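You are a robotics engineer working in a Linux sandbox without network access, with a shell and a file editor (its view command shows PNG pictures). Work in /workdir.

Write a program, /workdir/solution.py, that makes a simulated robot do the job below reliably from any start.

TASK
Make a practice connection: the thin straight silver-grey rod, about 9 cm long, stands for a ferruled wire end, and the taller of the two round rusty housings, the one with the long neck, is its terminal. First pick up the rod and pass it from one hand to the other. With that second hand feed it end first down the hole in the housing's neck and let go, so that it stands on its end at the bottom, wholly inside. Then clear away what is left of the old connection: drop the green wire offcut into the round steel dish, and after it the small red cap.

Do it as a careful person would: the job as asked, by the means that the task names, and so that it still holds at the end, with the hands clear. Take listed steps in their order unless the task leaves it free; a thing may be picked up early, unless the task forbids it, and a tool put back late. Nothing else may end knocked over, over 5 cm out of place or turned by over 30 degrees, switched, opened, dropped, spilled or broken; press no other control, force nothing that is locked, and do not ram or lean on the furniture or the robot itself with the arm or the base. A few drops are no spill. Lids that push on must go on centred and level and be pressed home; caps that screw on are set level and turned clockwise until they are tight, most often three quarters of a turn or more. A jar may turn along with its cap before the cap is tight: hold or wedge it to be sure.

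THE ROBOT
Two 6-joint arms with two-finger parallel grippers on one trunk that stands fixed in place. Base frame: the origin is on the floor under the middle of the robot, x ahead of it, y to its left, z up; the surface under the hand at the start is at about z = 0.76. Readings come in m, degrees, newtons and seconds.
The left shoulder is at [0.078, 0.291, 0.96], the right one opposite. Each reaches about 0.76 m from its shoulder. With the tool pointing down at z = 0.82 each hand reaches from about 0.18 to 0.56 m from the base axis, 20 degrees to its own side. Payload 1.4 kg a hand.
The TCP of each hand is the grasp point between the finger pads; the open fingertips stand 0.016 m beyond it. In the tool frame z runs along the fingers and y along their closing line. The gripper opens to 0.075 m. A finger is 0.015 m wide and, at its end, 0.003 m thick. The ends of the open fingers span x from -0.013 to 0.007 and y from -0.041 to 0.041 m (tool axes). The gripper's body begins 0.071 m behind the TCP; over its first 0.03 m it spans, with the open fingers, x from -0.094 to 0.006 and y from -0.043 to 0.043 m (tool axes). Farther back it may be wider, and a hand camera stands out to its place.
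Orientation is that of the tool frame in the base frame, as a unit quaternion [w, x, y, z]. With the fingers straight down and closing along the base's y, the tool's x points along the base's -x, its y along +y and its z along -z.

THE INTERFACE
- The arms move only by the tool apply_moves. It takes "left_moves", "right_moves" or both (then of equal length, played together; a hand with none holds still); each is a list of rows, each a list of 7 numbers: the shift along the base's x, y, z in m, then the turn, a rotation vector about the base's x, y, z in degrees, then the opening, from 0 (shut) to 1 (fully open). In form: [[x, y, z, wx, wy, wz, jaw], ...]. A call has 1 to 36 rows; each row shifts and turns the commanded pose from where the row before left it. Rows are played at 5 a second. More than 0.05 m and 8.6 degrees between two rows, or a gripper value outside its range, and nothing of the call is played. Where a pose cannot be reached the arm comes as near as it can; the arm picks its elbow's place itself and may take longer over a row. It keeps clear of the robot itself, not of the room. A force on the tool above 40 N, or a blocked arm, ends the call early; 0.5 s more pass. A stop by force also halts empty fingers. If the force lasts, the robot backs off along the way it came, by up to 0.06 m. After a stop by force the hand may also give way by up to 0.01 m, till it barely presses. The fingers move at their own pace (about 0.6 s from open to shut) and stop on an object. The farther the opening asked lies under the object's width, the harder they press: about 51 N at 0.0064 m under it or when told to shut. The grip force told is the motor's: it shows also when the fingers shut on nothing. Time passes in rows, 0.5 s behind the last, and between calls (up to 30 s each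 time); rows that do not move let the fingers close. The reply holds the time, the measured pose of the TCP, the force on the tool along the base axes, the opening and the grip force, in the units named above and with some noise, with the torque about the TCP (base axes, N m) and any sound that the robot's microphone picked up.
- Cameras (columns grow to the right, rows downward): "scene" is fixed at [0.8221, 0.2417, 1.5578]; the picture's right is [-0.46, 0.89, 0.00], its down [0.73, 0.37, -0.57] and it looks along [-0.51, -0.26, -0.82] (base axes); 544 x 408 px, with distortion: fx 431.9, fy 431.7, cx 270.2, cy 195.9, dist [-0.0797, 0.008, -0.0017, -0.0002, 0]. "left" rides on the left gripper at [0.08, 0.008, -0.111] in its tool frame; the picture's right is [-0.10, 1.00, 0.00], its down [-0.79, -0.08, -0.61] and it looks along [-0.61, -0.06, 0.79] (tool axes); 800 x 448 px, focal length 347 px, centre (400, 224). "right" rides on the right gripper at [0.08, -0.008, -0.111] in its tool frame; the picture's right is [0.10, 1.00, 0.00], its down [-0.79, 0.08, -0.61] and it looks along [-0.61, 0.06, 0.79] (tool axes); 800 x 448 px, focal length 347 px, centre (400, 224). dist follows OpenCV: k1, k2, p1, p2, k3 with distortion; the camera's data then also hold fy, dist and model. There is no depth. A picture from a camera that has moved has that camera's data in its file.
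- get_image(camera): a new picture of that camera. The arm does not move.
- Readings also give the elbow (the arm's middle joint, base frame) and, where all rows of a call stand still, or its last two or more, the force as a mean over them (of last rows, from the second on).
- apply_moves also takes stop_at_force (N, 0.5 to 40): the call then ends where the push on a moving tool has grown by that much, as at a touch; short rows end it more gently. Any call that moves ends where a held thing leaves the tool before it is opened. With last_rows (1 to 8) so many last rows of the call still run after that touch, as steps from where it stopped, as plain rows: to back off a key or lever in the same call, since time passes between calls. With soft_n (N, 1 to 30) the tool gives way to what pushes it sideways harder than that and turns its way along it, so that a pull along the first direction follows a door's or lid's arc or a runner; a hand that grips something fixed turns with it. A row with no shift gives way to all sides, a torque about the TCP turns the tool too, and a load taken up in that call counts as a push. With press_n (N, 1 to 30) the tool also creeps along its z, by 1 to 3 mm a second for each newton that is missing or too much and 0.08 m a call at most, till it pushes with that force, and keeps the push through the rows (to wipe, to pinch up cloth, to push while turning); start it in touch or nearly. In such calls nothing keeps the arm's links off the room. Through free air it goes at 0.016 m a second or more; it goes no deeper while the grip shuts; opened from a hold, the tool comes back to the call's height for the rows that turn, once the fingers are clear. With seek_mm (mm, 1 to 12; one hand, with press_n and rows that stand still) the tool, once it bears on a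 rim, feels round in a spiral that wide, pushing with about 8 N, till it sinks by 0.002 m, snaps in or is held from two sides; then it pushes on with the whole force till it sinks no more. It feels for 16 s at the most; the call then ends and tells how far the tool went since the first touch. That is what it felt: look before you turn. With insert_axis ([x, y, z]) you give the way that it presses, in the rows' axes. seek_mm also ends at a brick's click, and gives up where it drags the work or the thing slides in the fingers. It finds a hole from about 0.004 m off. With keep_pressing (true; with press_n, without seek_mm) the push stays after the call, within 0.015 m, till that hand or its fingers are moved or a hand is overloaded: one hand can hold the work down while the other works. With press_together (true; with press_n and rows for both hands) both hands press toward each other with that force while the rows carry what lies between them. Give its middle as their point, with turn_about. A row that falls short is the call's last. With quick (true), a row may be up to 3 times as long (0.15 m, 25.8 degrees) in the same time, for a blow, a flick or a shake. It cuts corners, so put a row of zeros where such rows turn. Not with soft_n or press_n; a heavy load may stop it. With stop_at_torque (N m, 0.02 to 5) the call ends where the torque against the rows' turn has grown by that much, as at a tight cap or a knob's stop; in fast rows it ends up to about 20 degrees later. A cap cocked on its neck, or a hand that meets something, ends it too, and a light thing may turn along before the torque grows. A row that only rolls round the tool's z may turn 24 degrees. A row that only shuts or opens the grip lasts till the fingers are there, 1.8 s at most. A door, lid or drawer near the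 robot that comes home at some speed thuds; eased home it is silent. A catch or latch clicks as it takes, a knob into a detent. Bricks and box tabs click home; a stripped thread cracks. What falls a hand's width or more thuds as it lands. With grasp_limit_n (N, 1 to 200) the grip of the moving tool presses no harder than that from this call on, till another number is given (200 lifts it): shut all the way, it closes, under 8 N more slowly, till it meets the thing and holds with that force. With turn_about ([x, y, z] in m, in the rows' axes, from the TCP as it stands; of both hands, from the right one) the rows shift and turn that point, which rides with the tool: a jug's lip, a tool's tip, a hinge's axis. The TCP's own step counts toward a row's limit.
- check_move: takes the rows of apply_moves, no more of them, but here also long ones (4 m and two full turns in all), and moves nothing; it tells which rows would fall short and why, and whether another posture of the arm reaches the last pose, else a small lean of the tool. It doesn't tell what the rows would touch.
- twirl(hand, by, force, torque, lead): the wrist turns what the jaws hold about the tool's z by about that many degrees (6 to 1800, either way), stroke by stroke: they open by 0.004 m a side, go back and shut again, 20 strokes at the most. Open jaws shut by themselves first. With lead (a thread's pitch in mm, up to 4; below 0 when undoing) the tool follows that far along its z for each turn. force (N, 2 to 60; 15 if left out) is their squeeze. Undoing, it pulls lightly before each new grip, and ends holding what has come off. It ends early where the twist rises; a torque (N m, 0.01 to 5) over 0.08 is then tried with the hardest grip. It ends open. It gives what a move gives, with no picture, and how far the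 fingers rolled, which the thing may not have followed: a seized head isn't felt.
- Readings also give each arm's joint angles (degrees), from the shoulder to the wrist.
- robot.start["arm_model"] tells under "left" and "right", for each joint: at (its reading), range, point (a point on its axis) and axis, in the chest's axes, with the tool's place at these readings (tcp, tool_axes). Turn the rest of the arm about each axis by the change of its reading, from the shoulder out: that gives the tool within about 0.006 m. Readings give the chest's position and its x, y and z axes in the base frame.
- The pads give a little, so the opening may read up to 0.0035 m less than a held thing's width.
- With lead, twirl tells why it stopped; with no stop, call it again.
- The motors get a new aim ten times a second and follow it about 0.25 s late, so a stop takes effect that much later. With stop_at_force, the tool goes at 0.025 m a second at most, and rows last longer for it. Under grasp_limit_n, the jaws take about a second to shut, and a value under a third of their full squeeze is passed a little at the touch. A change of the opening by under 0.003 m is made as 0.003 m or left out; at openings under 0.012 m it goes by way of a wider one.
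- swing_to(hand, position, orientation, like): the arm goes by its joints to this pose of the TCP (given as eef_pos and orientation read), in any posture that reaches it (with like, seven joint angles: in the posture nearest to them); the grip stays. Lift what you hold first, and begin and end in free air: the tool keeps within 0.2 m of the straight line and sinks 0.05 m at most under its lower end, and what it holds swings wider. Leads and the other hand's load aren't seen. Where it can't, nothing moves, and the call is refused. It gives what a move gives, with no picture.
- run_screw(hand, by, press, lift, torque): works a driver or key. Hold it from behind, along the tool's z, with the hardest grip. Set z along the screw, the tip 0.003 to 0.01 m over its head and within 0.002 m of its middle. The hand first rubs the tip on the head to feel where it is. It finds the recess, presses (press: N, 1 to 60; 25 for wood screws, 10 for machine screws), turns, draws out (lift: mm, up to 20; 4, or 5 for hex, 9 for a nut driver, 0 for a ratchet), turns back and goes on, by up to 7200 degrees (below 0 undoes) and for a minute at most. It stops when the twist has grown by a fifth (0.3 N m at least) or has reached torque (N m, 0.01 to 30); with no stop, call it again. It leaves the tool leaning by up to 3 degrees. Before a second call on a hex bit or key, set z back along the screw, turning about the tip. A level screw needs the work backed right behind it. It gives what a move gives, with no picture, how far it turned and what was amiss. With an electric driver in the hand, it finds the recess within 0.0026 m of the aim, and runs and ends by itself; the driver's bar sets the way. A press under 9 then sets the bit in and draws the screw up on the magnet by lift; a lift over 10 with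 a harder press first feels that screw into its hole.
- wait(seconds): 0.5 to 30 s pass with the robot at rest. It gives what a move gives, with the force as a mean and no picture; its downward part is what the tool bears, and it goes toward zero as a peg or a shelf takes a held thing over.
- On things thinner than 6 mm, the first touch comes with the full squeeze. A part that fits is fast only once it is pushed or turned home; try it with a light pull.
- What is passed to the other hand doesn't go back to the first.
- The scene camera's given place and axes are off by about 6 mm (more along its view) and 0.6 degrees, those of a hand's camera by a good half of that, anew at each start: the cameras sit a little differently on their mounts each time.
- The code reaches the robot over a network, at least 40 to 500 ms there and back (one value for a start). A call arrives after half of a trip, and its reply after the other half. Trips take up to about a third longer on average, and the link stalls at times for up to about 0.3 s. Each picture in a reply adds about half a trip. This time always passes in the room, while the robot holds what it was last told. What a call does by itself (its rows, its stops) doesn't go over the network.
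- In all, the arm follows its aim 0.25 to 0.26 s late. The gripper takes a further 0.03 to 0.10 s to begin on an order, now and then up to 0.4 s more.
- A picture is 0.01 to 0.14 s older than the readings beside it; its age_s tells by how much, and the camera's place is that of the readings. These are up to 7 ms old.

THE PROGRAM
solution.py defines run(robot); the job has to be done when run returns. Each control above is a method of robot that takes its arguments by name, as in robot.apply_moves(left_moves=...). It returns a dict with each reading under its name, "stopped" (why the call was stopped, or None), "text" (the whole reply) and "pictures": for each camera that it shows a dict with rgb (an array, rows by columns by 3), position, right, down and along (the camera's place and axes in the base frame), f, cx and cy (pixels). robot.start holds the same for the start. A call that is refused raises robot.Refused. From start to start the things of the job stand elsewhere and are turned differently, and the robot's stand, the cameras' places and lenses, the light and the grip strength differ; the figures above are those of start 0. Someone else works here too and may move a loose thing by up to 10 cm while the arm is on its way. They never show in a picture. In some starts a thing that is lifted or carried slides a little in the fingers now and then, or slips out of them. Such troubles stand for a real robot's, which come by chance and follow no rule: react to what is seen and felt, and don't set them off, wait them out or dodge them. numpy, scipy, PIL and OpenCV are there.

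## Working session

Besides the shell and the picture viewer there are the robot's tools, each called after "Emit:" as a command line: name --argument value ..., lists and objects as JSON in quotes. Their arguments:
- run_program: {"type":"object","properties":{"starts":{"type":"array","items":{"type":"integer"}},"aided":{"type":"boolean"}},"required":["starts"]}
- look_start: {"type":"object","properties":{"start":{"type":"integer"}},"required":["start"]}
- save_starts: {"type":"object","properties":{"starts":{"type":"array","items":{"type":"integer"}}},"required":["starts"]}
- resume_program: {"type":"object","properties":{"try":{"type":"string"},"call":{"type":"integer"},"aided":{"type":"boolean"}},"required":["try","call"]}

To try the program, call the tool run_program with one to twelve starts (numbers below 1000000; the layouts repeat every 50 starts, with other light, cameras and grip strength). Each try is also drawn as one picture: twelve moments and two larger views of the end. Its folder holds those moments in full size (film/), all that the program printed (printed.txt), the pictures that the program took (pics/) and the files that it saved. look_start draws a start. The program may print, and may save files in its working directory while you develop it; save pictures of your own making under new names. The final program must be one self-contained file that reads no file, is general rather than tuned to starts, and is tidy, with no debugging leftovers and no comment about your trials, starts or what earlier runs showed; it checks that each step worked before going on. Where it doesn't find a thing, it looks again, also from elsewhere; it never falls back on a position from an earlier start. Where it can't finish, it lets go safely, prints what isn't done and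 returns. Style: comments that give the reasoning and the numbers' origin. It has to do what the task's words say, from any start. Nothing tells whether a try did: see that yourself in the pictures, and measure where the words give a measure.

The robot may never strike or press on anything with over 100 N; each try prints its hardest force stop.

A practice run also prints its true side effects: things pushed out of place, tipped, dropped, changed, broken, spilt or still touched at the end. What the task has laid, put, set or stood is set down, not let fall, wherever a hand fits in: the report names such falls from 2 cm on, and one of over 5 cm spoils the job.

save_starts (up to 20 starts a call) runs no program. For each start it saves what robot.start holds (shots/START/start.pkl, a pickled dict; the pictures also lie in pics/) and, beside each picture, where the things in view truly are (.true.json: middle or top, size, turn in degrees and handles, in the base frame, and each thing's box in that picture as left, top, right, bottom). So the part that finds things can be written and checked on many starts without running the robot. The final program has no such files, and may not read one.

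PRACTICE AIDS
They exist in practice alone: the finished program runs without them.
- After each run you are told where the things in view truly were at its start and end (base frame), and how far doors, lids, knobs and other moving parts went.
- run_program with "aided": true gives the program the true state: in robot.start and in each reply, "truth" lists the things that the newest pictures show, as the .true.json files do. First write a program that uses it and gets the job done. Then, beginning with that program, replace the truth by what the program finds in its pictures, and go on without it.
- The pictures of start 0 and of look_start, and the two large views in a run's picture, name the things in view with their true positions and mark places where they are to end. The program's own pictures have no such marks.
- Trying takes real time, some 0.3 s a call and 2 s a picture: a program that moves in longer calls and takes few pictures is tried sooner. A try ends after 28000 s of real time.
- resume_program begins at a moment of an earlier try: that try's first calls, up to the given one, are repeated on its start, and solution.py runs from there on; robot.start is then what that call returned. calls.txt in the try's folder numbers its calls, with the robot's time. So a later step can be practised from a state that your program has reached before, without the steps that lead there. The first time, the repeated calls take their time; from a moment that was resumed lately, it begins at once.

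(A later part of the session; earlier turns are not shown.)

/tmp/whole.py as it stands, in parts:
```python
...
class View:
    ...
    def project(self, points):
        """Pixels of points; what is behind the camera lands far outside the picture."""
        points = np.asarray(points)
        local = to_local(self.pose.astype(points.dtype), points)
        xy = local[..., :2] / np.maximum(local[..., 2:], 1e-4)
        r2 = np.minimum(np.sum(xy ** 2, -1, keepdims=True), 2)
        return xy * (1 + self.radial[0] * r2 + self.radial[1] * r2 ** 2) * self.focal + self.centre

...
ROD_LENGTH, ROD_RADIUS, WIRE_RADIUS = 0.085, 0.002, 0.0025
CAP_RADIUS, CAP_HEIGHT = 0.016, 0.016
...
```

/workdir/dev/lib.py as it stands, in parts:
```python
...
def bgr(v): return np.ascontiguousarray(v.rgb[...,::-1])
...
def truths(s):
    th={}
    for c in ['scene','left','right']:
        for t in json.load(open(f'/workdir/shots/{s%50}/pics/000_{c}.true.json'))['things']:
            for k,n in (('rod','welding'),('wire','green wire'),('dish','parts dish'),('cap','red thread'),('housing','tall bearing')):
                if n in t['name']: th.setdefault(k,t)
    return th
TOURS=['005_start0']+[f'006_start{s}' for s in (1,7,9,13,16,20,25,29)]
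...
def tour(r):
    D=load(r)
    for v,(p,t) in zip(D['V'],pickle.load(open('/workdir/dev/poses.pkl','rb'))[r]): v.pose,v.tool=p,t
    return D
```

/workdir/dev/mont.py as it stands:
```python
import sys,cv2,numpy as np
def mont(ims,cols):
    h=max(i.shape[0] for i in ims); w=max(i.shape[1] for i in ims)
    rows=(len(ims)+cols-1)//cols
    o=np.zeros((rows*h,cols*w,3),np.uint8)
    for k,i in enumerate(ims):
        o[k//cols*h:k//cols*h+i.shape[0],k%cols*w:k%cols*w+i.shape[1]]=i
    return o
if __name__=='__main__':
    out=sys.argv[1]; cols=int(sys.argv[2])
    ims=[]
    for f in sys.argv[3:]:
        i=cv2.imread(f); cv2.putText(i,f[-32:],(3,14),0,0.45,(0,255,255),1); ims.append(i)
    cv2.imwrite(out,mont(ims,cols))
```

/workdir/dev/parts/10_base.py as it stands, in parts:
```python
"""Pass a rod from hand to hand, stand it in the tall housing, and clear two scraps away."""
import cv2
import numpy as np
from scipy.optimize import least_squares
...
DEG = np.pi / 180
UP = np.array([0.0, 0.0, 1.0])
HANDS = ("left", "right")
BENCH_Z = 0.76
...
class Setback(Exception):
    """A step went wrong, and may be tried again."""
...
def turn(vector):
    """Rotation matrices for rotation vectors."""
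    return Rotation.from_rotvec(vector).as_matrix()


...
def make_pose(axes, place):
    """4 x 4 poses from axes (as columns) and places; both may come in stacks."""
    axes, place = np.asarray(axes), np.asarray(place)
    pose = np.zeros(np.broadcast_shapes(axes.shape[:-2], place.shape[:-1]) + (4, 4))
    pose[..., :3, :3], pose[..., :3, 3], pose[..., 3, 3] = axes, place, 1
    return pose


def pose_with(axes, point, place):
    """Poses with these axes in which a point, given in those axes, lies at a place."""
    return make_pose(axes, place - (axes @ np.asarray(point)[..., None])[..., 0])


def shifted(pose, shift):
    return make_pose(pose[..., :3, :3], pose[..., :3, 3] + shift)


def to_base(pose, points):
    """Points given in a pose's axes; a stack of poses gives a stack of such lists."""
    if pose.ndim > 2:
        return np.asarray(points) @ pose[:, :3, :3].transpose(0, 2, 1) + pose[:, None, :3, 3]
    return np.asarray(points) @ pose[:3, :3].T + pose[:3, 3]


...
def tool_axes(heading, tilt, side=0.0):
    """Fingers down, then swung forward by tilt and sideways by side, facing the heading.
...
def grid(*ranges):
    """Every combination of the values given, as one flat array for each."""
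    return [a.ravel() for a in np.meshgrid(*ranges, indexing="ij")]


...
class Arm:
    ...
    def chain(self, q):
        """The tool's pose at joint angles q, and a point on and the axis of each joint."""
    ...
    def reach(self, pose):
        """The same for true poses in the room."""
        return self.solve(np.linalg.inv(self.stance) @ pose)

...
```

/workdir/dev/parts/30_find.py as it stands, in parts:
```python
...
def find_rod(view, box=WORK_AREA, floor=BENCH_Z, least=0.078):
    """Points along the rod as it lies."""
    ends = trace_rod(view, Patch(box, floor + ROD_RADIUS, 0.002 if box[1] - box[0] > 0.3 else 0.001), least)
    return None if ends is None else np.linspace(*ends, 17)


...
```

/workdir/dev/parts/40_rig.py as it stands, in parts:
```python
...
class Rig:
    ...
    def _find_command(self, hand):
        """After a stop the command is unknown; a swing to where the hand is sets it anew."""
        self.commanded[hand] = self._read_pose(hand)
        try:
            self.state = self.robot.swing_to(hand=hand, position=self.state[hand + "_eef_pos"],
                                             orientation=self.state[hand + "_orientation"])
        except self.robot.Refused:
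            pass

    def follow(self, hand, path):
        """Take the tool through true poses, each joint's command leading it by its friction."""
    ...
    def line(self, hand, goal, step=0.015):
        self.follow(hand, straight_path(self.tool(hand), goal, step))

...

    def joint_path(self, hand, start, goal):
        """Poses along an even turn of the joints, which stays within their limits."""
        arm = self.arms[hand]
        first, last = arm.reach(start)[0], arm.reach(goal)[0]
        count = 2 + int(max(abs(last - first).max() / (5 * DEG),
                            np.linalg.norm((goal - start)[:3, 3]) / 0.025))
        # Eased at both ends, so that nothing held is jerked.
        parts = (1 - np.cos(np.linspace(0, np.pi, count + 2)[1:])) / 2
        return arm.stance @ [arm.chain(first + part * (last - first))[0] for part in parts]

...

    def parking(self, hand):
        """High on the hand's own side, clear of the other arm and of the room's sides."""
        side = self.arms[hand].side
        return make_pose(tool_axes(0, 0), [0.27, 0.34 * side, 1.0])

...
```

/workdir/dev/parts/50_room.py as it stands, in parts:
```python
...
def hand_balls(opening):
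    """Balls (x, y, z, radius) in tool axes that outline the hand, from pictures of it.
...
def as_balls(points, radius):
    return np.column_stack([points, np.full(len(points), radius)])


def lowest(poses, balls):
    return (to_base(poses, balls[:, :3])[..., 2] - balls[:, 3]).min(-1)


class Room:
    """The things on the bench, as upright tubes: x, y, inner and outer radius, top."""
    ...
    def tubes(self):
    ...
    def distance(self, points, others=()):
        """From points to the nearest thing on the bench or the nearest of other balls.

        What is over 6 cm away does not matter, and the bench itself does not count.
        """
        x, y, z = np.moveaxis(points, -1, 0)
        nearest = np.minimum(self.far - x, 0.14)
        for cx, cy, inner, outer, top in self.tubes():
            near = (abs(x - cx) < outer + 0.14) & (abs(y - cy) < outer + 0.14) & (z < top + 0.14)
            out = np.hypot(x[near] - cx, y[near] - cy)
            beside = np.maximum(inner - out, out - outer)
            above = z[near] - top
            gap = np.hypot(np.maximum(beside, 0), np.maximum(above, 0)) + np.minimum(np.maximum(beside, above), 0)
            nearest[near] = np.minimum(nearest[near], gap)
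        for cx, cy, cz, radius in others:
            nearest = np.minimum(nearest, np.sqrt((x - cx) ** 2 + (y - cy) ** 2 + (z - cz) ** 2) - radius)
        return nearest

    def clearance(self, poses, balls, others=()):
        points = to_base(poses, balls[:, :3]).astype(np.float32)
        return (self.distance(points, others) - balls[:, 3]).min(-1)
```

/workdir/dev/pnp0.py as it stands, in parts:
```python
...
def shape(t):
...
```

View /workdir/start0/pics/000_scene.png

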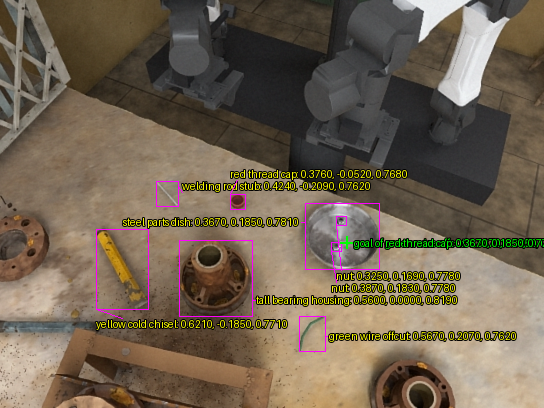

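```bash
cd /workdir; cat dev/lst.py; python3 dev/lst.py | head -50; cat dev/exp3.py; ls runs runs/006_start1; cat shots/0/pics/000_scene.true.json | head -80
```

```text
import json,pickle,glob,os
import numpy as np
K=['welding rod stub','green wire offcut','steel parts dish','red thread cap','tall bearing housing','yellow cold chisel']
others={}
for s in sorted(int(x) for x in os.listdir('shots')):
    th={}
    for c in ['scene','left','right']:
        for t in json.load(open(f'shots/{s}/pics/000_{c}.true.json'))['things']:
            if t['name'] in K: th.setdefault(t['name'],t)
            else: others.setdefault(t['name'],[]).append((s,t.get('centre',t.get('top')),t.get('size')))
    d=pickle.load(open(f'shots/{s}/start.pkl','rb'))
    print(s, 'cam',d['pictures']['scene']['position'].round(2), 'L',np.round(d['left_eef_pos'],2),'R',np.round(d['right_eef_pos'],2))
    print('     ',' | '.join(f"{n.split()[-1]} {th[n]['centre'][0]:.2f},{th[n]['centre'][1]:.2f},{th[n]['centre'][2]:.3f} y{th[n]['yaw']:.0f}" for n in K if n in th))
for k,v in others.items(): print(k,len(v),v[0],v[-1])
0 cam [0.82 0.24 1.56] L [0.3  0.15 0.99] R [ 0.3  -0.14  0.99]
      stub 0.42,-0.21,0.762 y68 | offcut 0.57,0.21,0.762 y-87 | dish 0.37,0.18,0.781 y-6 | cap 0.38,-0.05,0.768 y113 | housing 0.56,0.00,0.819 y-90 | chisel 0.62,-0.18,0.771 y62
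1 cam [0.68 0.48 1.51] L [0.25 0.1  1.02] R [ 0.27 -0.46  1.03]
      stub 0.37,-0.10,0.762 y54 | offcut 0.62,0.15,0.762 y-179 | dish 0.38,0.10,0.781 y178 | cap 0.44,-0.09,0.768 y93 | housing 0.56,0.00,0.819 y-90
2 cam [ 0.9  -0.16  1.44] L [0.25 0.11 1.02] R [ 0.25 -0.1   1.02]
      stub 0.34,-0.13,0.762 y-104 | offcut 0.56,0.10,0.762 y27 | dish 0.34,0.05,0.781 y-63 | cap 0.46,-0.14,0.768 y-145 | housing 0.56,-0.05,0.819 y-90
3 cam [0.6  0.33 1.63] L [0.26 0.07 0.99] R [ 0.25 -0.48  0.99]
      stub 0.50,-0.24,0.762 y-137 | offcut 0.56,0.17,0.762 y109 | dish 0.34,0.08,0.781 y28 | cap 0.43,-0.12,0.768 y-40 | housing 0.56,-0.05,0.819 y-90
4 cam [1.21 0.31 1.62] L [0.26 0.08 1.03] R [ 0.29 -0.17  0.99]
      stub 0.36,-0.19,0.762 y-147 | offcut 0.55,0.17,0.762 y76 | dish 0.34,0.07,0.781 y75 | cap 0.35,-0.06,0.768 y1 | housing 0.56,-0.05,0.819 y-90 | chisel 0.62,-0.23,0.771 y62
5 cam [ 0.99 -0.12  1.54] L [0.28 0.18 0.99] R [ 0.28 -0.44  0.99]
      stub 0.59,-0.10,0.762 y89 | offcut 0.57,0.17,0.762 y-170 | dish 0.43,0.15,0.781 y-173 | cap 0.37,-0.00,0.768 y9 | housing 0.61,0.05,0.819 y-90
6 cam [ 0.82 -0.1   1.56] L [0.31 0.13 0.99] R [ 0.31 -0.13  0.99]
      stub 0.41,-0.07,0.762 y43 | offcut 0.60,0.09,0.762 y167 | dish 0.40,0.05,0.781 y-90 | cap 0.43,-0.19,0.768 y67 | housing 0.56,-0.05,0.819 y-90 | chisel 0.62,-0.23,0.771 y62
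7 cam [1.1  0.01 1.89] L [0.28 0.18 1.02] R [ 0.28 -0.44  0.99]
      stub 0.44,-0.16,0.762 y-38 | offcut 0.54,0.22,0.762 y94 | dish 0.38,0.17,0.781 y81 | cap 0.40,0.02,0.768 y-29 | housing 0.56,0.05,0.819 y-90
8 cam [ 0.61 -0.42  1.52] L [0.3  0.15 0.99] R [ 0.26 -0.09  0.99]
      stub 0.38,-0.13,0.762 y-43 | offcut 0.59,0.21,0.762 y20 | dish 0.39,0.13,0.781 y8 | cap 0.39,-0.01,0.768 y-100 | housing 0.56,0.00,0.819 y-90 | chisel 0.62,-0.18,0.771 y62
9 cam [ 1.   -0.17  1.39] L [0.31 0.11 0.99] R [ 0.3  -0.14  0.99]
      stub 0.45,-0.22,0.762 y26 | offcut 0.58,0.19,0.762 y-17 | dish 0.41,0.08,0.781 y-140 | cap 0.37,-0.06,0.768 y109 | housing 0.61,-0.05,0.819 y-90 | chisel 0.67,-0.23,0.771 y62
10 cam [1.   0.2  1.42] L [0.29 0.17 0.99] R [ 0.28 -0.44  0.99]
      stub 0.48,-0.14,0.762 y150 | offcut 0.48,0.24,0.762 y17 | dish 0.34,0.15,0.781 y-140 | cap 0.43,-0.03,0.768 y122 | housing 0.56,0.00,0.819 y-90
11 cam [0.74 0.29 1.59] L [0.26 0.09 0.99] R [ 0.29 -0.16  1.02]
      stub 0.41,-0.19,0.762 y150 | offcut 0.64,0.12,0.762 y-3 | dish 0.40,0.10,0.781 y-90 | cap 0.43,-0.09,0.768 y56 | housing 0.56,0.00,0.819 y-90 | chisel 0.62,-0.18,0.771 y62
12 cam [0.76 0.26 1.58] L [0.3  0.15 0.99] R [ 0.26 -0.47  0.99]
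      stub 0.49,-0.22,0.762 y84 | offcut 0.52,0.17,0.762 y142 | dish 0.37,0.12,0.781 y79 | cap 0.40,-0.10,0.768 y129 | housing 0.56,0.00,0.819 y-90
13 cam [0.61 0.37 1.53] L [0.26 0.09 1.03] R [ 0.29 -0.17  0.99]
      stub 0.36,-0.25,0.762 y131 | offcut 0.56,0.09,0.762 y-178 | dish 0.36,0.02,0.781 y-152 | cap 0.31,-0.12,0.768 y17 | housing 0.56,-0.05,0.819 y-90 | chisel 0.62,-0.23,0.771 y62
14 cam [ 0.89 -0.2   1.56] L [0.3  0.14 0.99] R [ 0.27 -0.46  0.99]
      stub 0.36,-0.15,0.762 y-77 | offcut 0.55,0.14,0.762 y50 | dish 0.34,0.10,0.781 y39 | cap 0.29,-0.04,0.768 y-120 | housing 0.56,0.00,0.819 y-90
15 cam [1.   0.15 1.49] L [0.33 0.21 0.99] R [ 0.28 -0.44  0.99]
      stub 0.47,-0.21,0.762 y77 | offcut 0.52,0.25,0.762 y166 | dish 0.37,0.17,0.781 y-163 | cap 0.37,-0.03,0.768 y164 | housing 0.56,0.05,0.819 y-90
16 cam [0.85 0.2  1.51] L [0.27 0.06 1.  ] R [ 0.24 -0.49  1.02]
      stub 0.46,-0.29,0.762 y-167 | offcut 0.47,0.09,0.762 y134 | dish 0.33,0.08,0.781 y-82 | cap 0.36,-0.16,0.768 y-123 | housing 0.56,-0.05,0.819 y-90
17 cam [0.88 0.2  1.45] L [0.27 0.05 0.99] R [ 0.29 -0.17  1.03]
      stub 0.37,-0.26,0.762 y178 | offcut 0.56,0.09,0.762 y69 | dish 0.36,-0.04,0.781 y85 | cap 0.35,-0.16,0.768 y-55 | housing 0.56,-0.05,0.819 y-90 | chisel 0.62,-0.23,0.771 y62
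18 cam [0.93 0.28 1.61] L [0.25 0.1  1.03] R [ 0.27 -0.45  0.99]
      stub 0.47,-0.17,0.762 y81 | offcut 0.67,0.23,0.762 y168 | dish 0.45,0.10,0.781 y-90 | cap 0.49,-0.05,0.768 y-63 | housing 0.61,0.00,0.819 y-90
19 cam [0.4  0.91 1.64] L [0.29 0.17 0.99] R [ 0.3  -0.15  0.99]
      stub 0.38,-0.11,0.762 y-154 | offcut 0.63,0.13,0.762 y176 | dish 0.37,0.11,0.781 y160 | cap 0.45,-0.07,0.768 y10 | housing 0.56,0.00,0.819 y-90 | chisel 0.62,-0.18,0.771 y62
20 cam [0.84 0.32 1.45] L [0.29 0.17 0.99] R [ 0.31 -0.13  0.99]
      stub 0.45,-0.09,0.762 y-156 | offcut 0.53,0.18,0.762 y157 | dish 0.38,0.13,0.781 y-20 | cap 0.31,-0.05,0.768 y37 | housing 0.56,0.05,0.819 y-90 | chisel 0.62,-0.14,0.771 y62
21 cam [0.86 0.21 1.57] L [0.3  0.13 0.99] R [ 0.28 -0.44  0.99]
      stub 0.46,-0.12,0.762 y-90 | offcut 0.48,0.27,0.762 y102 | dish 0.34,0.12,0.781 y109 | cap 0.37,-0.04,0.768 y-114 | housing 0.56,0.00,0.819 y-90
22 cam [0.93 0.49 1.8 ] L [0.31 0.13 0.99] R [ 0.26 -0.47  0.99]
      stub 0.45,-0.23,0.762 y-22 | offcut 0.56,0.17,0.762 y62 | dish 0.38,0.14,0.781 y107 | cap 0.41,-0.11,0.768 y-13 | housing 0.56,0.00,0.819 y-90
23 cam [ 0.9  -0.04  1.54] L [0.31 0.11 1.  ] R [ 0.33 -0.22  0.99]
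      stub 0.36,-0.20,0.762 y30 | offcut 0.62,0.09,0.762 y68 | dish 0.37,0.05,0.781 y-10 | cap 0.43,-0.16,0.768 y-125 | housing 0.56,-0.05,0.819 y-90 | chisel 0.62,-0.23,0.771 y62
24 cam [0.9  0.12 1.65] L [0.28 0.18 0.99] R [ 0.29 -0.43  0.99]
      stub 0.41,-0.08,0.762 y-133 | offcut 0.64,0.24,0.762 y-96 | dish 0.39,0.21,0.781 y172 | cap 0.42,-0.01,0.768 y-171 | housing 0.56,0.05,0.819 y-90

def run(robot):
    rig=Rig(robot); rig.calibrate(); S=rig.survey
    for h in HANDS: print(h,(S.x[S.ARM[h]]/DEG).round(2),S.x[S.MOUNT[h]][:3]/DEG,S.x[S.MOUNT[h]][3:]*1e3, h in S.fingertips)
    rig.look('scene')
runs:
003_start0
004_start0
004_start11
005_start0
006_start1
006_start13
006_start16
006_start18
006_start19
006_start20
006_start25
006_start28
006_start29
006_start5
006_start7
006_start9

runs/006_start1:
calls.txt
film
film.png
log.pkl
pics
printed.txt
solution.py
{"time_s": 0.0, "things": [{"name": "welding rod stub", "centre": [0.424, -0.209, 0.762], "size": [0.085, 0.004, 0.004], "yaw": 68.0, "tilt": 0, "foot_top_z": [0.76, 0.764], "box": [156, 181, 178, 206]}, {"name": "green wire offcut", "centre": [0.567, 0.207, 0.762], "size": [0.028, 0.08, 0.006], "yaw": -87.0, "tilt": 0, "foot_top_z": [0.759, 0.765], "box": [299, 316, 325, 351]}, {"name": "steel parts dish", "centre": [0.367, 0.185, 0.781], "size": [0.15, 0.146, 0.042], "yaw": -6.0, "tilt": 0, "foot_top_z": [0.76, 0.802], "box": [305, 203, 379, 269]}, {"name": "red thread cap", "centre": [0.376, -0.052, 0.768], "size": [0.032, 0.032, 0.016], "yaw": 113.0, "tilt": 0, "foot_top_z": [0.76, 0.776], "box": [230, 194, 245, 209]}, {"name": "nut", "centre": [0.325, 0.169, 0.778], "size": [0.019, 0.016, 0.008], "yaw": -6.0, "tilt": 0, "foot_top_z": [0.774, 0.782], "box": [336, 216, 346, 225]}, {"name": "nut", "centre":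 [0.387, 0.183, 0.778], "size": [0.019, 0.016, 0.008], "yaw": -6.0, "tilt": 0, "foot_top_z": [0.774, 0.782], "box": [331, 242, 341, 251]}, {"name": "tall bearing housing", "centre": [0.56, 0.0, 0.819], "size": [0.137, 0.137, 0.118], "yaw": -90.0, "tilt": 0, "foot_top_z": [0.76, 0.878], "box": [179, 240, 252, 316]}, {"name": "yellow cold chisel", "centre": [0.621, -0.185, 0.771], "size": [0.196, 0.027, 0.022], "yaw": 62.0, "tilt": 0, "foot_top_z": [0.759, 0.782], "box": [96, 229, 148, 309]}]}Exception ignored on flushing sys.stdout:
BrokenPipeError: [Errno 32] Broken pipe
```

```bash
cd /workdir; sed -i '/find_note/d' dev/parts/30_find.py; cat > dev/t_find.py <<'E'
import sys,time; sys.path.insert(0,'/workdir/dev')
from lib import *
for r in TOURS:
    D=tour(r); s=int(r.split('start')[1]); T=truths(s); V=D['V'][:14]
    t=time.time(); R=Room(V[1:]); 
    print(r,'room %.1fs'%(time.time()-t),'mouth',((R.mouth-T['housing']['centre'])[:2]*1e3).round(1),'dish',((R.dish-T['dish']['centre'])[:2]*1e3).round(1),'cap',None if R.cap is None else ((R.cap-T['cap']['centre'])[:2]*1e3).round(1),'clutter',len(R.clutter))
    out=[]
    t=time.time()
    for i,v in enumerate(V):
        p=find_rod(v,R.area)
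        if p is not None:
            d=p[-1]-p[0]; a=(np.degrees(np.arctan2(d[1],d[0]))-T['rod']['yaw']+90)%180-90
            out.append(f"{i}:{((p[8]-T['rod']['centre'])[:2]*1e3).round(0)} {a:.1f}d {np.linalg.norm(d)*1e3:.0f}")
    print('   rod %.1fs'%(time.time()-t),' | '.join(out))
E
python3 dev/t_find.py
```

```text
005_start0 room 5.0s mouth [ 0.6 -0.5] dish [ 0.5 -1.3] cap [ 0.4 -0.5] clutter 237
   rod 7.5s 0:[1. 0.] -0.2d 92 | 1:[ 2. -2.] -0.2d 90 | 2:[ 1. -1.] -0.2d 86 | 3:[1. 0.] -0.3d 90 | 6:[ 1. -2.] -0.2d 90 | 10:[ 1. -1.] -0.4d 86 | 12:[ 1. -2.] -0.7d 88 | 13:[ 1. -0.] -0.3d 86
006_start1 room 4.3s mouth [1.6 1.6] dish [0.9 1.5] cap [0.8 2.2] clutter 249
   rod 7.4s 0:[ 1. -0.] -0.1d 86 | 1:[ 1. -0.] -0.1d 88 | 2:[2. 3.] -0.2d 86 | 3:[ 1. -0.] 0.1d 88 | 8:[ 2. -0.] 0.2d 90 | 12:[2. 2.] -0.4d 88 | 13:[1. 2.] -0.3d 86
006_start7 room 4.3s mouth [ 1.3 -1.3] dish [ 1.8 -1.4] cap [ 0.9 -1.6] clutter 192
   rod 7.4s 0:[-1. -1.] 0.5d 86 | 1:[ 2. -2.] 0.2d 86 | 3:[-1. -0.] 0.5d 86 | 6:[ 2. -3.] 0.3d 86 | 8:[ 2. -4.] 0.5d 86 | 12:[ 2. -2.] 1.0d 90 | 13:[ 1. -2.] 0.6d 90
006_start9 room 4.2s mouth [-0.6 -1.2] dish [-1.  -1.4] cap [-0.7 -1.4] clutter 232
   rod 7.8s 0:[-2. -1.] 0.7d 86 | 1:[ 1. -2.] 0.7d 86 | 3:[-2. -1.] 0.7d 86 | 6:[ 1. -3.] 0.6d 88 | 8:[ 1. -3.] 0.6d 88 | 10:[-1. -2.] 0.5d 86 | 12:[ 0. -1.] 0.4d 86 | 13:[-0. -1.] 0.7d 86
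006_start13 room 4.1s mouth [0.7 0.1] dish [ 0.7 -0.1] cap [0.9 0.1] clutter 228
   rod 7.2s 0:[ 1. -0.] 0.3d 90 | 1:[ 2. -0.] 0.0d 88 | 2:[2. 1.] -0.2d 86 | 3:[ 1. -0.] 0.2d 90 | 7:[ 2. -1.] 0.0d 86 | 10:[2. 0.] -0.1d 86
006_start16 room 4.3s mouth [ 1.3 -0.2] dish [ 1.5 -0. ] cap [0.4 0.4] clutter 230
   rod 7.5s 0:[ 0. -1.] -0.2d 88 | 1:[ 2. -1.] -0.4d 86 | 2:[-2. -0.] -0.2d 80 | 3:[ 1. -1.] -0.1d 88 | 6:[ 0. -2.] -0.5d 88 | 12:[ 4. -0.] -0.1d 82
006_start20 room 4.1s mouth [1.7 3.3] dish [1.4 3. ] cap [1.1 3.1] clutter 207
   rod 7.1s 0:[-0.  2.] 0.7d 88 | 1:[3. 2.] 0.8d 86 | 2:[4. 4.] 0.5d 86 | 3:[1. 2.] 0.9d 90 | 6:[3. 2.] 0.6d 86 | 7:[4. 3.] 0.6d 84 | 8:[2. 2.] 1.2d 88 | 9:[7. 6.] 0.7d 78 | 12:[2. 4.] 0.9d 88 | 13:[2. 4.] 1.0d 86
006_start25 room 4.4s mouth [-0.7 -0. ] dish [-0.  -0.1] cap [-0.6  0.5] clutter 192
   rod 7.3s 0:[-2.  1.] -0.6d 86 | 1:[ 0. -1.] -0.5d 86 | 2:[1. 2.] -0.4d 86 | 3:[-2.  2.] -0.5d 86 | 4:[ 0. -1.] -0.3d 86 | 6:[ 0. -0.] -0.2d 86 | 7:[ 0. -0.] -0.3d 86 | 9:[-1.  1.] -0.5d 90 | 12:[-0.  1.] -0.2d 86 | 13:[-1.  1.] -0.4d 88
006_start29 room 4.2s mouth [-1.6 -1. ] dish [-1.7 -1.3] cap [-2.1 -1.3] clutter 184
   rod 7.0s 0:[-2. -0.] -0.1d 90 | 1:[-0. -3.] 0.3d 88 | 3:[-2. -0.] -0.1d 90 | 6:[-1. -2.] 0.2d 90 | 7:[-0. -2.] 0.3d 88 | 9:[-1. -0.] -0.1d 88 | 10:[-1. -1.] -0.2d 90 | 12:[-1. -1.] -0.7d 90
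```

```bash
cd /workdir; cat > dev/t_clutter.py <<'E'
import sys,time; sys.path.insert(0,'/workdir/dev')
from lib import *
ims=[]
for r in TOURS[:6]:
    D=tour(r); V=D['V'][:14]; R=Room(V[1:])
    v=V[3]; im=cv2.resize(bgr(v),None,fx=1.3,fy=1.3)
    for x,y,_,_,top in R.clutter:
        a,b=(v.project(np.array([[x,y,BENCH_Z],[x,y,top]]))*1.3).astype(int)
        cv2.line(im,tuple(map(int,a)),tuple(map(int,b)),(255,255,0),1); cv2.circle(im,tuple(map(int,b)),1,(0,0,255),-1)
    ims.append(im)
h=max(i.shape[0] for i in ims); w=max(i.shape[1] for i in ims)
ims=[np.pad(i,((0,h-i.shape[0]),(0,w-i.shape[1]),(0,0))) for i in ims]
cv2.imwrite('view/clutter.png',np.vstack([np.hstack(ims[:3]),np.hstack(ims[3:])]))
E
python3 dev/t_clutter.py
```

```text
(no output)
```

View /workdir/view/clutter.png

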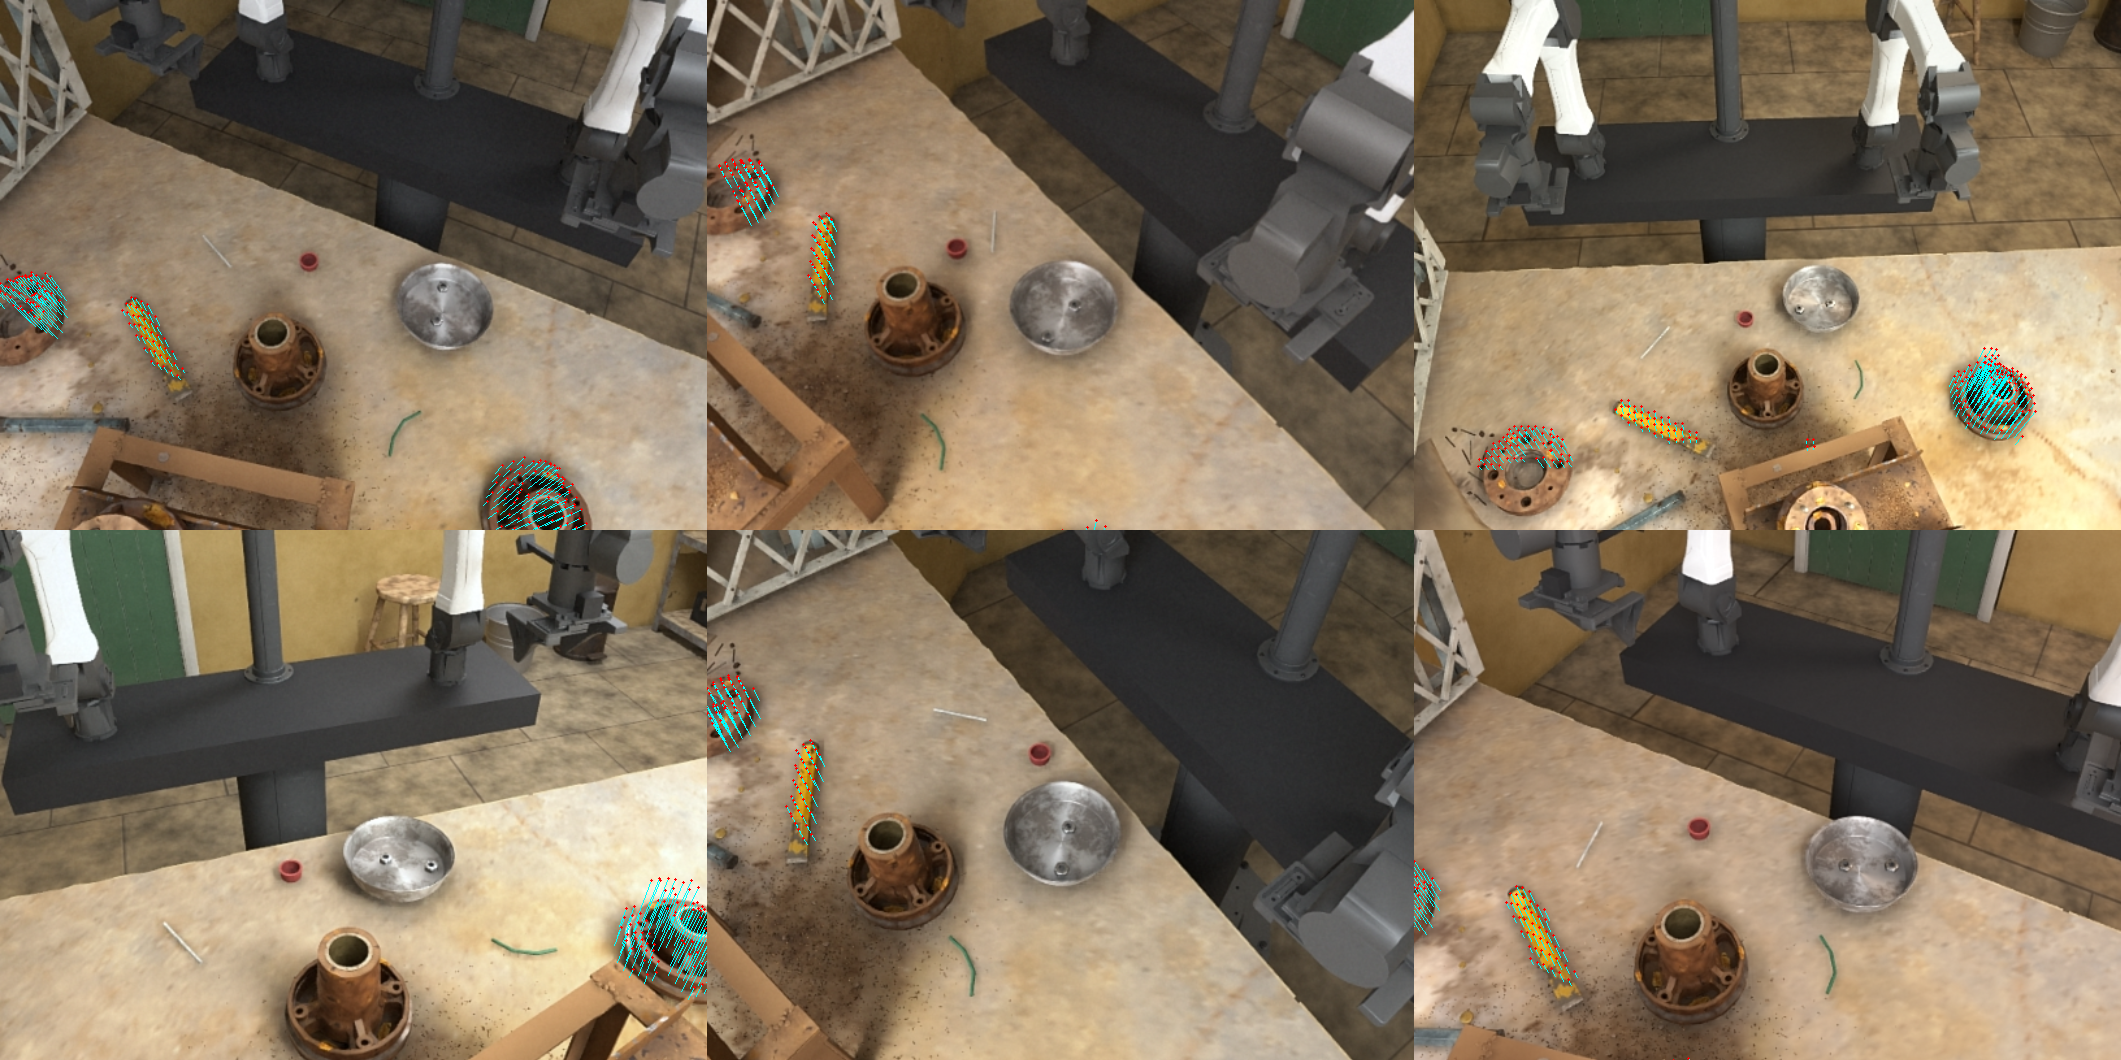

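```bash
cd /workdir; python3 - <<'E'
import re
p='dev/parts/40_rig.py'; s=open(p).read()
old=s[s.index("    def joint_path("):s.index("    def parking(")]
new='''    def joint_path(self, hand, start, goal, detour=np.zeros(6)):
        """Poses along an even turn of the joints, with a detour of theirs added midway."""
        arm = self.arms[hand]
        first, last = arm.reach(start)[0], arm.reach(goal)[0]
        count = 4 + int(max((abs(last - first) + 3 * abs(detour)).max() / (5 * DEG),
                            np.linalg.norm((goal - start)[:3, 3]) / 0.025))
        # Half an ellipse: it sets out along the detour, and is slow at both ends.
        phase = np.linspace(0, np.pi, count + 1)[1:, None]
        angles = first + (last - first) * (1 - np.cos(phase)) / 2 + detour * np.sin(phase)
        return arm.stance @ [arm.chain(q)[0] for q in angles]

    def swing(self, hand, goal):
        self.follow(hand, self.joint_path(hand, self.tool(hand), goal))

'''
s=s.replace(old,new)
s=s.replace('''                                             orientation=self.state[hand + "_orientation"])''','''                                             orientation=self.state[hand + "_orientation"],
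                                             like=self.state[hand + "_joint angles"])''')
open(p,'w').write(s)
p='dev/parts/50_room.py'; s=open(p).read()
s=s.replace('''        for cx, cy, inner, outer, top in self.tubes():
''','''        tubes = self.tubes()
        off = np.maximum(tubes[:, :2] - (x.max(), y.max()), (x.min(), y.min()) - tubes[:, :2]).max(1)
        for cx, cy, inner, outer, top in tubes[off < tubes[:, 3] + 0.14]:
''')
open(p,'w').write(s)
p='dev/parts/10_base.py'; s=open(p).read()
s=s.replace('import cv2\n','from collections import namedtuple\n\nimport cv2\n')
open(p,'w').write(s)
E
cat > dev/parts/60_plan.py <<'E'


# ---------------------------------------------------------------- planning

# How each thing is found and taken: the fingertips' height over the bench, and the squeeze
# in N. For the thin things they press on the bench a little, to be sure of reaching down.
Kind = namedtuple("Kind", "name find radius tip_height force")
ROD = Kind("rod", find_rod, ROD_RADIUS, -0.0015, 200)
WIRE = Kind("green wire", find_wire, WIRE_RADIUS, -0.0015, 20)
CAP = Kind("red cap", find_cap, CAP_RADIUS, 0.003, 6)
# A way to take a thing, with the points of the thing as they will lie in the tool.
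Grasp = namedtuple("Grasp", "cost hand pose opening load")

# The hand's camera, and the middle of what it sees past the fingers (tool axes).
CAMERA, SIGHT = np.array([0.08, 0, -0.111]), np.array([-np.sin(17 * DEG), 0, np.cos(17 * DEG)])
# The height from which the hand goes straight down on a thing.
HOVER = 0.04
# The jaws' openings for going round the rod's end, and for letting go inside the neck.
TAKING_OPENING, RELEASE_OPENING = 0.026, 0.009
# So much of the rod lies between the second hand's pads; the rest can go down the hole.
OVERLAP = 0.012


def other(hand):
    return HANDS[hand == "left"]


def degrees(first, last, step):
    return np.arange(first, last + step / 2, step) * DEG


def crowding(gap, least, wanted):
    """The cost of having less room than wanted; under the least it is ruled out."""
    return np.where(gap < least, np.inf, 4 * np.maximum(1 - gap / wanted, 0) ** 2)


def cheapest(cost, more):
    """The lowest total and its index, where more(indices) gives costs that are slow to work out."""
    order = np.argsort(cost)[:min(np.isfinite(cost).sum(), 9000)]
    best = np.inf, 0
    for first in range(0, len(order), 150):
        batch = order[first:first + 150]
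        if cost[batch[0]] >= best[0]:
            break
        total = cost[batch] + more(batch)
        best = min(best, (total.min(), batch[total.argmin()]))
    return best


def rod_frame(end, far_end):
    """A frame at one end of a rod that lies between the pads, with z along it (tool axes)."""
    way = far_end - end
    return make_pose(turn([0, np.arctan2(way[0], way[2]), 0]), end)


def rod_in_second_hand(angle):
    """The rod's points where it leaves the pads by their front corner, at an angle to the fingers."""
    way = np.array([np.sin(angle), 0, np.cos(angle)])
    return np.array([0.0045, 0, 0.0155]) + np.outer(np.linspace(0, ROD_LENGTH, 17) - OVERLAP, way)


class Planner:
    """Picks poses out of grids of candidates, by how well they are reached and how free they are."""

    def __init__(self, rig, room):
        self.rig, self.room = rig, room
        # What each hand holds, as balls in its axes.
        self.load = {hand: np.zeros((0, 4)) for hand in HANDS}

    def balls(self, hand):
        return np.vstack([hand_balls(self.rig.gap(hand)), self.load[hand]])

    def as_obstacle(self, hand):
        """A hand with its load and its forearm, as balls in the room."""
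        balls, tool, arm = self.balls(hand), self.rig.tool(hand), self.rig.arms[hand]
        elbow, forearm_end = to_base(arm.stance, arm.chain(arm.reach(tool)[0])[1][2:4])
        return np.vstack([np.column_stack([to_base(tool, balls[:, :3]), balls[:, 3]]),
                          as_balls(np.linspace(elbow, forearm_end, 6), 0.045)])

    def strain(self, hand, poses):
        """The cost of coming near the joints' limits."""
        return crowding(self.rig.arms[hand].reach(poses)[1], 2 * DEG, 14 * DEG)

    def free_air(self, poses, balls, others=()):
        """The clearance from the things, the other balls and the bench."""
        return np.minimum(self.room.clearance(poses, balls, others), lowest(poses, balls) - BENCH_Z)

    def route(self, hand, goal):
        """A path that keeps 3 cm clear, or as much as its ends allow, by the least detour."""
        start, balls, others = self.rig.tool(hand), self.balls(hand), self.as_obstacle(other(hand))
        ends = np.array([start, goal])
        at_ends = self.free_air(ends, balls, others)
        # Swinging out to the hand's own side, lifting at the shoulder, and folding the elbow.
        out, lift, fold = grid(degrees(0, 30, 15), DEG * np.array([0, 3, 6, 10, 15, 22, 30]), degrees(0, 20, 10))
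        best = -np.inf, None
        for i in np.argsort(out + lift + fold):
            path = self.rig.joint_path(hand, start, goal, np.array([-out[i], -lift[i] - fold[i], fold[i], 0, 0, 0]))
            if self.rig.arms[hand].reach(path)[1].min() < min(0, *self.rig.arms[hand].reach(ends)[1]) - 0.5 * DEG:
                continue
            away = np.linalg.norm(path[:, None, :3, 3] - ends[:, :3, 3], axis=-1)
            needed = np.minimum((at_ends - 0.2 * abs(at_ends) + 0.2 * away).min(1), 0.03)
            spare = (self.free_air(path, balls, others) - needed).min()
            if spare >= 0:
                return path
            if spare > best[0]:
                best = spare, path
        if best[0] < -0.015:
            raise Setback(f"the {hand} hand finds no free way")
        return best[1]

    def vantage(self, hand, target, axis, near=None, tried=()):
        """A pose from which the hand's camera sees a point along an axis, either way.

        It is like the pose near, and its line of sight unlike those of the poses tried.
        """
        heading, tilt, side, distance = grid(degrees(-165, 180, 15), degrees(-30, 100, 10),
                                             degrees(-45, 45, 15), (0.21, 0.27))
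        axes = tool_axes(heading, tilt, side)
        poses = pose_with(axes, CAMERA + np.outer(distance, SIGHT), target)
        sight, arm = axes @ SIGHT, self.rig.arms[hand]
        near = self.rig.tool(hand) if near is None else near
        cost = self.strain(hand, poses) + 8 * (1 - abs(sight @ axis)) + 8 * (distance - 0.21)
        cost += 0.4 * np.sum((arm.reach(poses)[0] - arm.reach(near)[0]) ** 2, -1)
        # Unless it shows the bench, the picture cannot be registered.
        cost += 4 * np.maximum(sight[:, 2] + 0.6, 0)
        for pose in tried:
            cost += 4 * np.exp(-np.sum((sight - pose[:3, :3] @ SIGHT) ** 2, -1) / (20 * DEG) ** 2)
        # The line of sight has to be free too, but needs less room than the hand.
        line = as_balls(CAMERA + np.outer(np.arange(0.05, 0.17, 0.015), SIGHT), -0.01)
        balls, others = np.vstack([self.balls(hand), line]), self.as_obstacle(other(hand))
        total, i = cheapest(cost, lambda i: crowding(self.free_air(poses[i], balls, others), 0.015, 0.04))
        if not np.isfinite(total):
            raise Setback(f"the {hand} hand finds no place to look from")
        return poses[i]

    def grasp(self, hand, kind, points, grip_cost):
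        """The best way to take a thing off the bench; grip_cost rates its place in the fingers."""
        grasps = []
        # Pads that meet a thin thing askew turn it as they close, and need a wider opening.
        for askew in degrees(0, 45, 15) if len(points) > 1 else (0,):
            if len(points) > 1:
                index, flip, sign, tilt, side = grid(np.arange(1, 16), (0, np.pi), (-1, 1),
                                                     degrees(-30, 40, 5), degrees(-10, 10, 5))
                way = points[np.minimum(index + 2, 16)] - points[np.maximum(index - 2, 0)]
                heading = np.arctan2(way[:, 1], way[:, 0]) + flip + sign * askew
            else:
                index, sign, heading, tilt, side = grid((0,), (1,), degrees(-170, 180, 10),
                                                        degrees(-25, 40, 5), degrees(-10, 10, 5))
            opening = (2 * kind.radius + 0.018 * np.sin(askew)) / np.cos(askew) + 0.02
            poses = pose_with(tool_axes(heading, tilt, side), PINCH, points[index])
            poses[:, 2, 3] += BENCH_Z + kind.tip_height - lowest(poses, hand_balls(2 * kind.radius))
            spots = points[index][:, None]
            turned = spots + (points - spots) @ turn(np.outer(-sign * askew, UP))
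            # The fingers end on the bench, however much deeper they are sent.
            rest = poses[:, None, :3, 3] + max(-kind.tip_height, 0) * UP
            loads = (turned - rest) @ poses[:, :3, :3]
            cost = (self.strain(hand, poses) + self.strain(hand, shifted(poses, HOVER * UP)) / 2
                    + grip_cost(loads) + (tilt / (25 * DEG)) ** 2 + (side / (6 * DEG)) ** 2
                    + (askew / (25 * DEG)) ** 2)
            balls = hand_balls(opening)
            total, i = cheapest(cost, lambda i: crowding(self.room.clearance(poses[i], balls), 0.003, 0.02))
            grasps.append(Grasp(total, hand, poses[i], opening, loads[i]))
        return min(grasps, key=lambda grasp: grasp.cost)

    def meeting(self, giver, wanted):
        """Where the giver should hold the rod so that the other hand can take it as wanted."""
        taker, rod = other(giver), self.load[giver][:, :3]
        from_giver = np.linalg.inv(rod_frame(rod[-1], rod[0]))
        from_taker = np.linalg.inv(rod_frame(wanted[0], wanted[-1]))
        rolls = make_pose(turn(np.outer(degrees(0, 345, 15), UP)), np.zeros(3))
        places = np.column_stack(grid(np.arange(0.32, 0.5, 0.04), np.arange(-0.15, 0.16, 0.05), (0.83, 0.87, 0.92)))
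        # Should the rod slip, it had best fall a short way, on open bench that the taker reaches.
        below = places * [1, 1, 0] + BENCH_Z * UP
        place_cost = (8 * (places[:, 2] - 0.83) + 3 * np.maximum(1 - self.room.distance(below) / 0.08, 0) ** 2
                      + 12 * np.maximum(np.linalg.norm((below - self.rig.arms[taker].base)[:, :2], axis=1) - 0.42, 0))
        place, azimuth, slope = grid(np.arange(len(places)), degrees(0, 330, 30), degrees(90, 165, 15))
        frames = make_pose(tool_axes(azimuth, np.pi - slope), places[place])[:, None] @ rolls
        poses = {giver: frames @ from_giver, taker: frames @ from_taker}
        # The calibration holds best with the fingers pointing down.
        costs = {hand: self.strain(hand, poses[hand]) + 1.5 * (1 + poses[hand][..., 2, 2]) ** 2 for hand in HANDS}
        balls = {giver: hand_balls(TAKING_OPENING), taker: hand_balls(TAKING_OPENING)}
        apart = self._apart(from_giver, rolls @ from_taker)
        between = apart[(np.arange(len(rolls)) - np.arange(len(rolls))[:, None]) % len(rolls)]
        cost = (place_cost[place, None, None] + costs[giver][..., None] + costs[taker][:, None] + between)

        def room_for_both(indices):
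            n, i, j = np.unravel_index(indices, cost.shape)
            return crowding(np.minimum(self.free_air(poses[giver][n, i], self.balls(giver)),
                                       self.free_air(poses[taker][n, j], balls[taker])), 0.015, 0.04)

        total, index = cheapest(cost.ravel(), room_for_both)
        n, i, j = np.unravel_index(index, cost.shape)
        self.taker_pose = poses[taker][n, j]
        return total, poses[giver][n, i]

    @staticmethod
    def _apart(pose, poses):
        """The cost of two hands' nearness; the fingers may come closer than the bodies."""
        balls = hand_balls(TAKING_OPENING)
        radii = np.where(balls[:, 3] > 0, balls[:, 3] + 0.01, 0)
        gaps = np.linalg.norm(to_base(poses, balls[:, :3])[:, :, None] - to_base(pose, balls[:, :3]), axis=-1)
        return crowding((gaps - radii - radii[:, None]).min((1, 2)), 0.008, 0.025)

    def taking(self, taker, wanted):
        """The pose in which a hand's pads lie round the end of the rod that the other holds."""
        rod, holder = self.load[other(taker)][:, :3], self.rig.tool(other(taker))
        roll, swing = grid(degrees(0, 355, 5), degrees(-6, 6, 3))
        poses = (holder @ rod_frame(rod[-1], rod[0]) @ make_pose(turn(np.outer(roll, UP)), np.zeros(3))
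                 @ make_pose(turn(np.outer(swing, [0, 1, 0])), np.zeros(3))
                 @ np.linalg.inv(rod_frame(wanted[0], wanted[-1])))
        cost = (self.strain(taker, poses) + self._apart(holder, poses) + (swing / (6 * DEG)) ** 2
                + 1.5 * (1 + poses[:, 2, 2]) ** 2
                + crowding(self.free_air(poses, hand_balls(TAKING_OPENING)), 0.012, 0.04))
        return cost.min(), poses[cost.argmin()]

    def insertion(self, hand, rod):
        """Cost and poses for the rod's tip just over the hole, and for the rod as deep as it goes."""
        mouth, way = self.room.mouth, rod[-1] - rod[0]
        out = mouth - self.rig.arms[hand].base
        heading, lean, ahead, depth = grid(np.arctan2(out[1], out[0]) + degrees(-30, 30, 15), degrees(-9, 9, 3),
                                           np.arange(-0.006, 0.0141, 0.002), np.arange(-0.02, 0.025, 0.002))
        tilt = np.arctan2(way[0], way[2]) + lean
        shift = np.column_stack([ahead * np.cos(heading), ahead * np.sin(heading), -depth])
        deep = pose_with(tool_axes(heading, tilt), PINCH, mouth + shift)
        # Higher up the wrist runs out of bend; a rod that leans a little goes in just as well.
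        extra = degrees(0, 20, 5)
        above = pose_with(tool_axes(heading[:, None], tilt[:, None] + extra), rod[-1], mouth + 0.015 * UP)
        above_cost = self.strain(hand, above) / 2 + ((lean[:, None] + extra) / (20 * DEG)) ** 2
        above = above[np.arange(len(above)), above_cost.argmin(1)]
        fall = to_base(deep, rod[-1:])[:, 0, 2] - BENCH_Z
        cost = (np.where(fall < 0.046, 200 * fall, np.inf) + self.strain(hand, deep) + above_cost.min(1)
                + (lean / (8 * DEG)) ** 2)
        balls = np.vstack([hand_balls(RELEASE_OPENING), as_balls(rod, ROD_RADIUS)])
        bodies = balls[balls[:, 3] > 0.01]
        total, i = cheapest(cost, lambda i: crowding(self.room.clearance(deep[i], balls), 0.0015, 0.004)
                            + crowding(self.free_air(deep[i], bodies), 0.005, 0.02))
        return total, above[i], deep[i]

    def lowering(self, hand, places, opening, avoid=np.zeros((0, 3))):
        """Cost and pose for the load's lowest point at one of the places, away from some points."""
        load = self.load[hand]
        place, heading, tilt = grid(np.arange(len(places)), degrees(-160, 180, 20), degrees(-30, 50, 10))
        poses = pose_with(tool_axes(heading, tilt), load[:, :3].mean(0), places[place])
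        poses[:, 2, 3] += places[place, 2] - lowest(poses, load)
        rise = np.maximum(places[place, 2] - lowest(poses, hand_balls(opening)), 0)
        poses[:, 2, 3] += rise
        points = to_base(poses, load[:, :3])
        cost = (self.strain(hand, poses) + self.strain(hand, shifted(poses, HOVER * UP)) / 2
                + 100 * (points[..., 2].max(1) - places[place, 2])
                + 30 * np.linalg.norm(places[place] - places.mean(0), axis=1))
        for spot in avoid:
            gap = (np.linalg.norm((points - spot)[..., :2], axis=-1) - load[:, 3]).min(1)
            cost += 3 * np.maximum(1 - gap / 0.022, 0) ** 2
        balls = np.vstack([hand_balls(opening), load])
        total, i = cheapest(cost, lambda i: crowding(self.room.clearance(poses[i], balls), 0.0, 0.004))
        return total, poses[i]
E
grep -n "def other\|other)" dev/parts/20_survey.py | head
```

```text
142:        self.matches = []       # (view, other view, rays in the one, rays in the other)
226:        def worth(other):
228:            return np.sum(own * self._cover(other)) * min(1.0, 0.2 + apart / 0.15)
283:                rows = np.concatenate([6 * v.index + np.arange(6) for v in (view, other)])
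```

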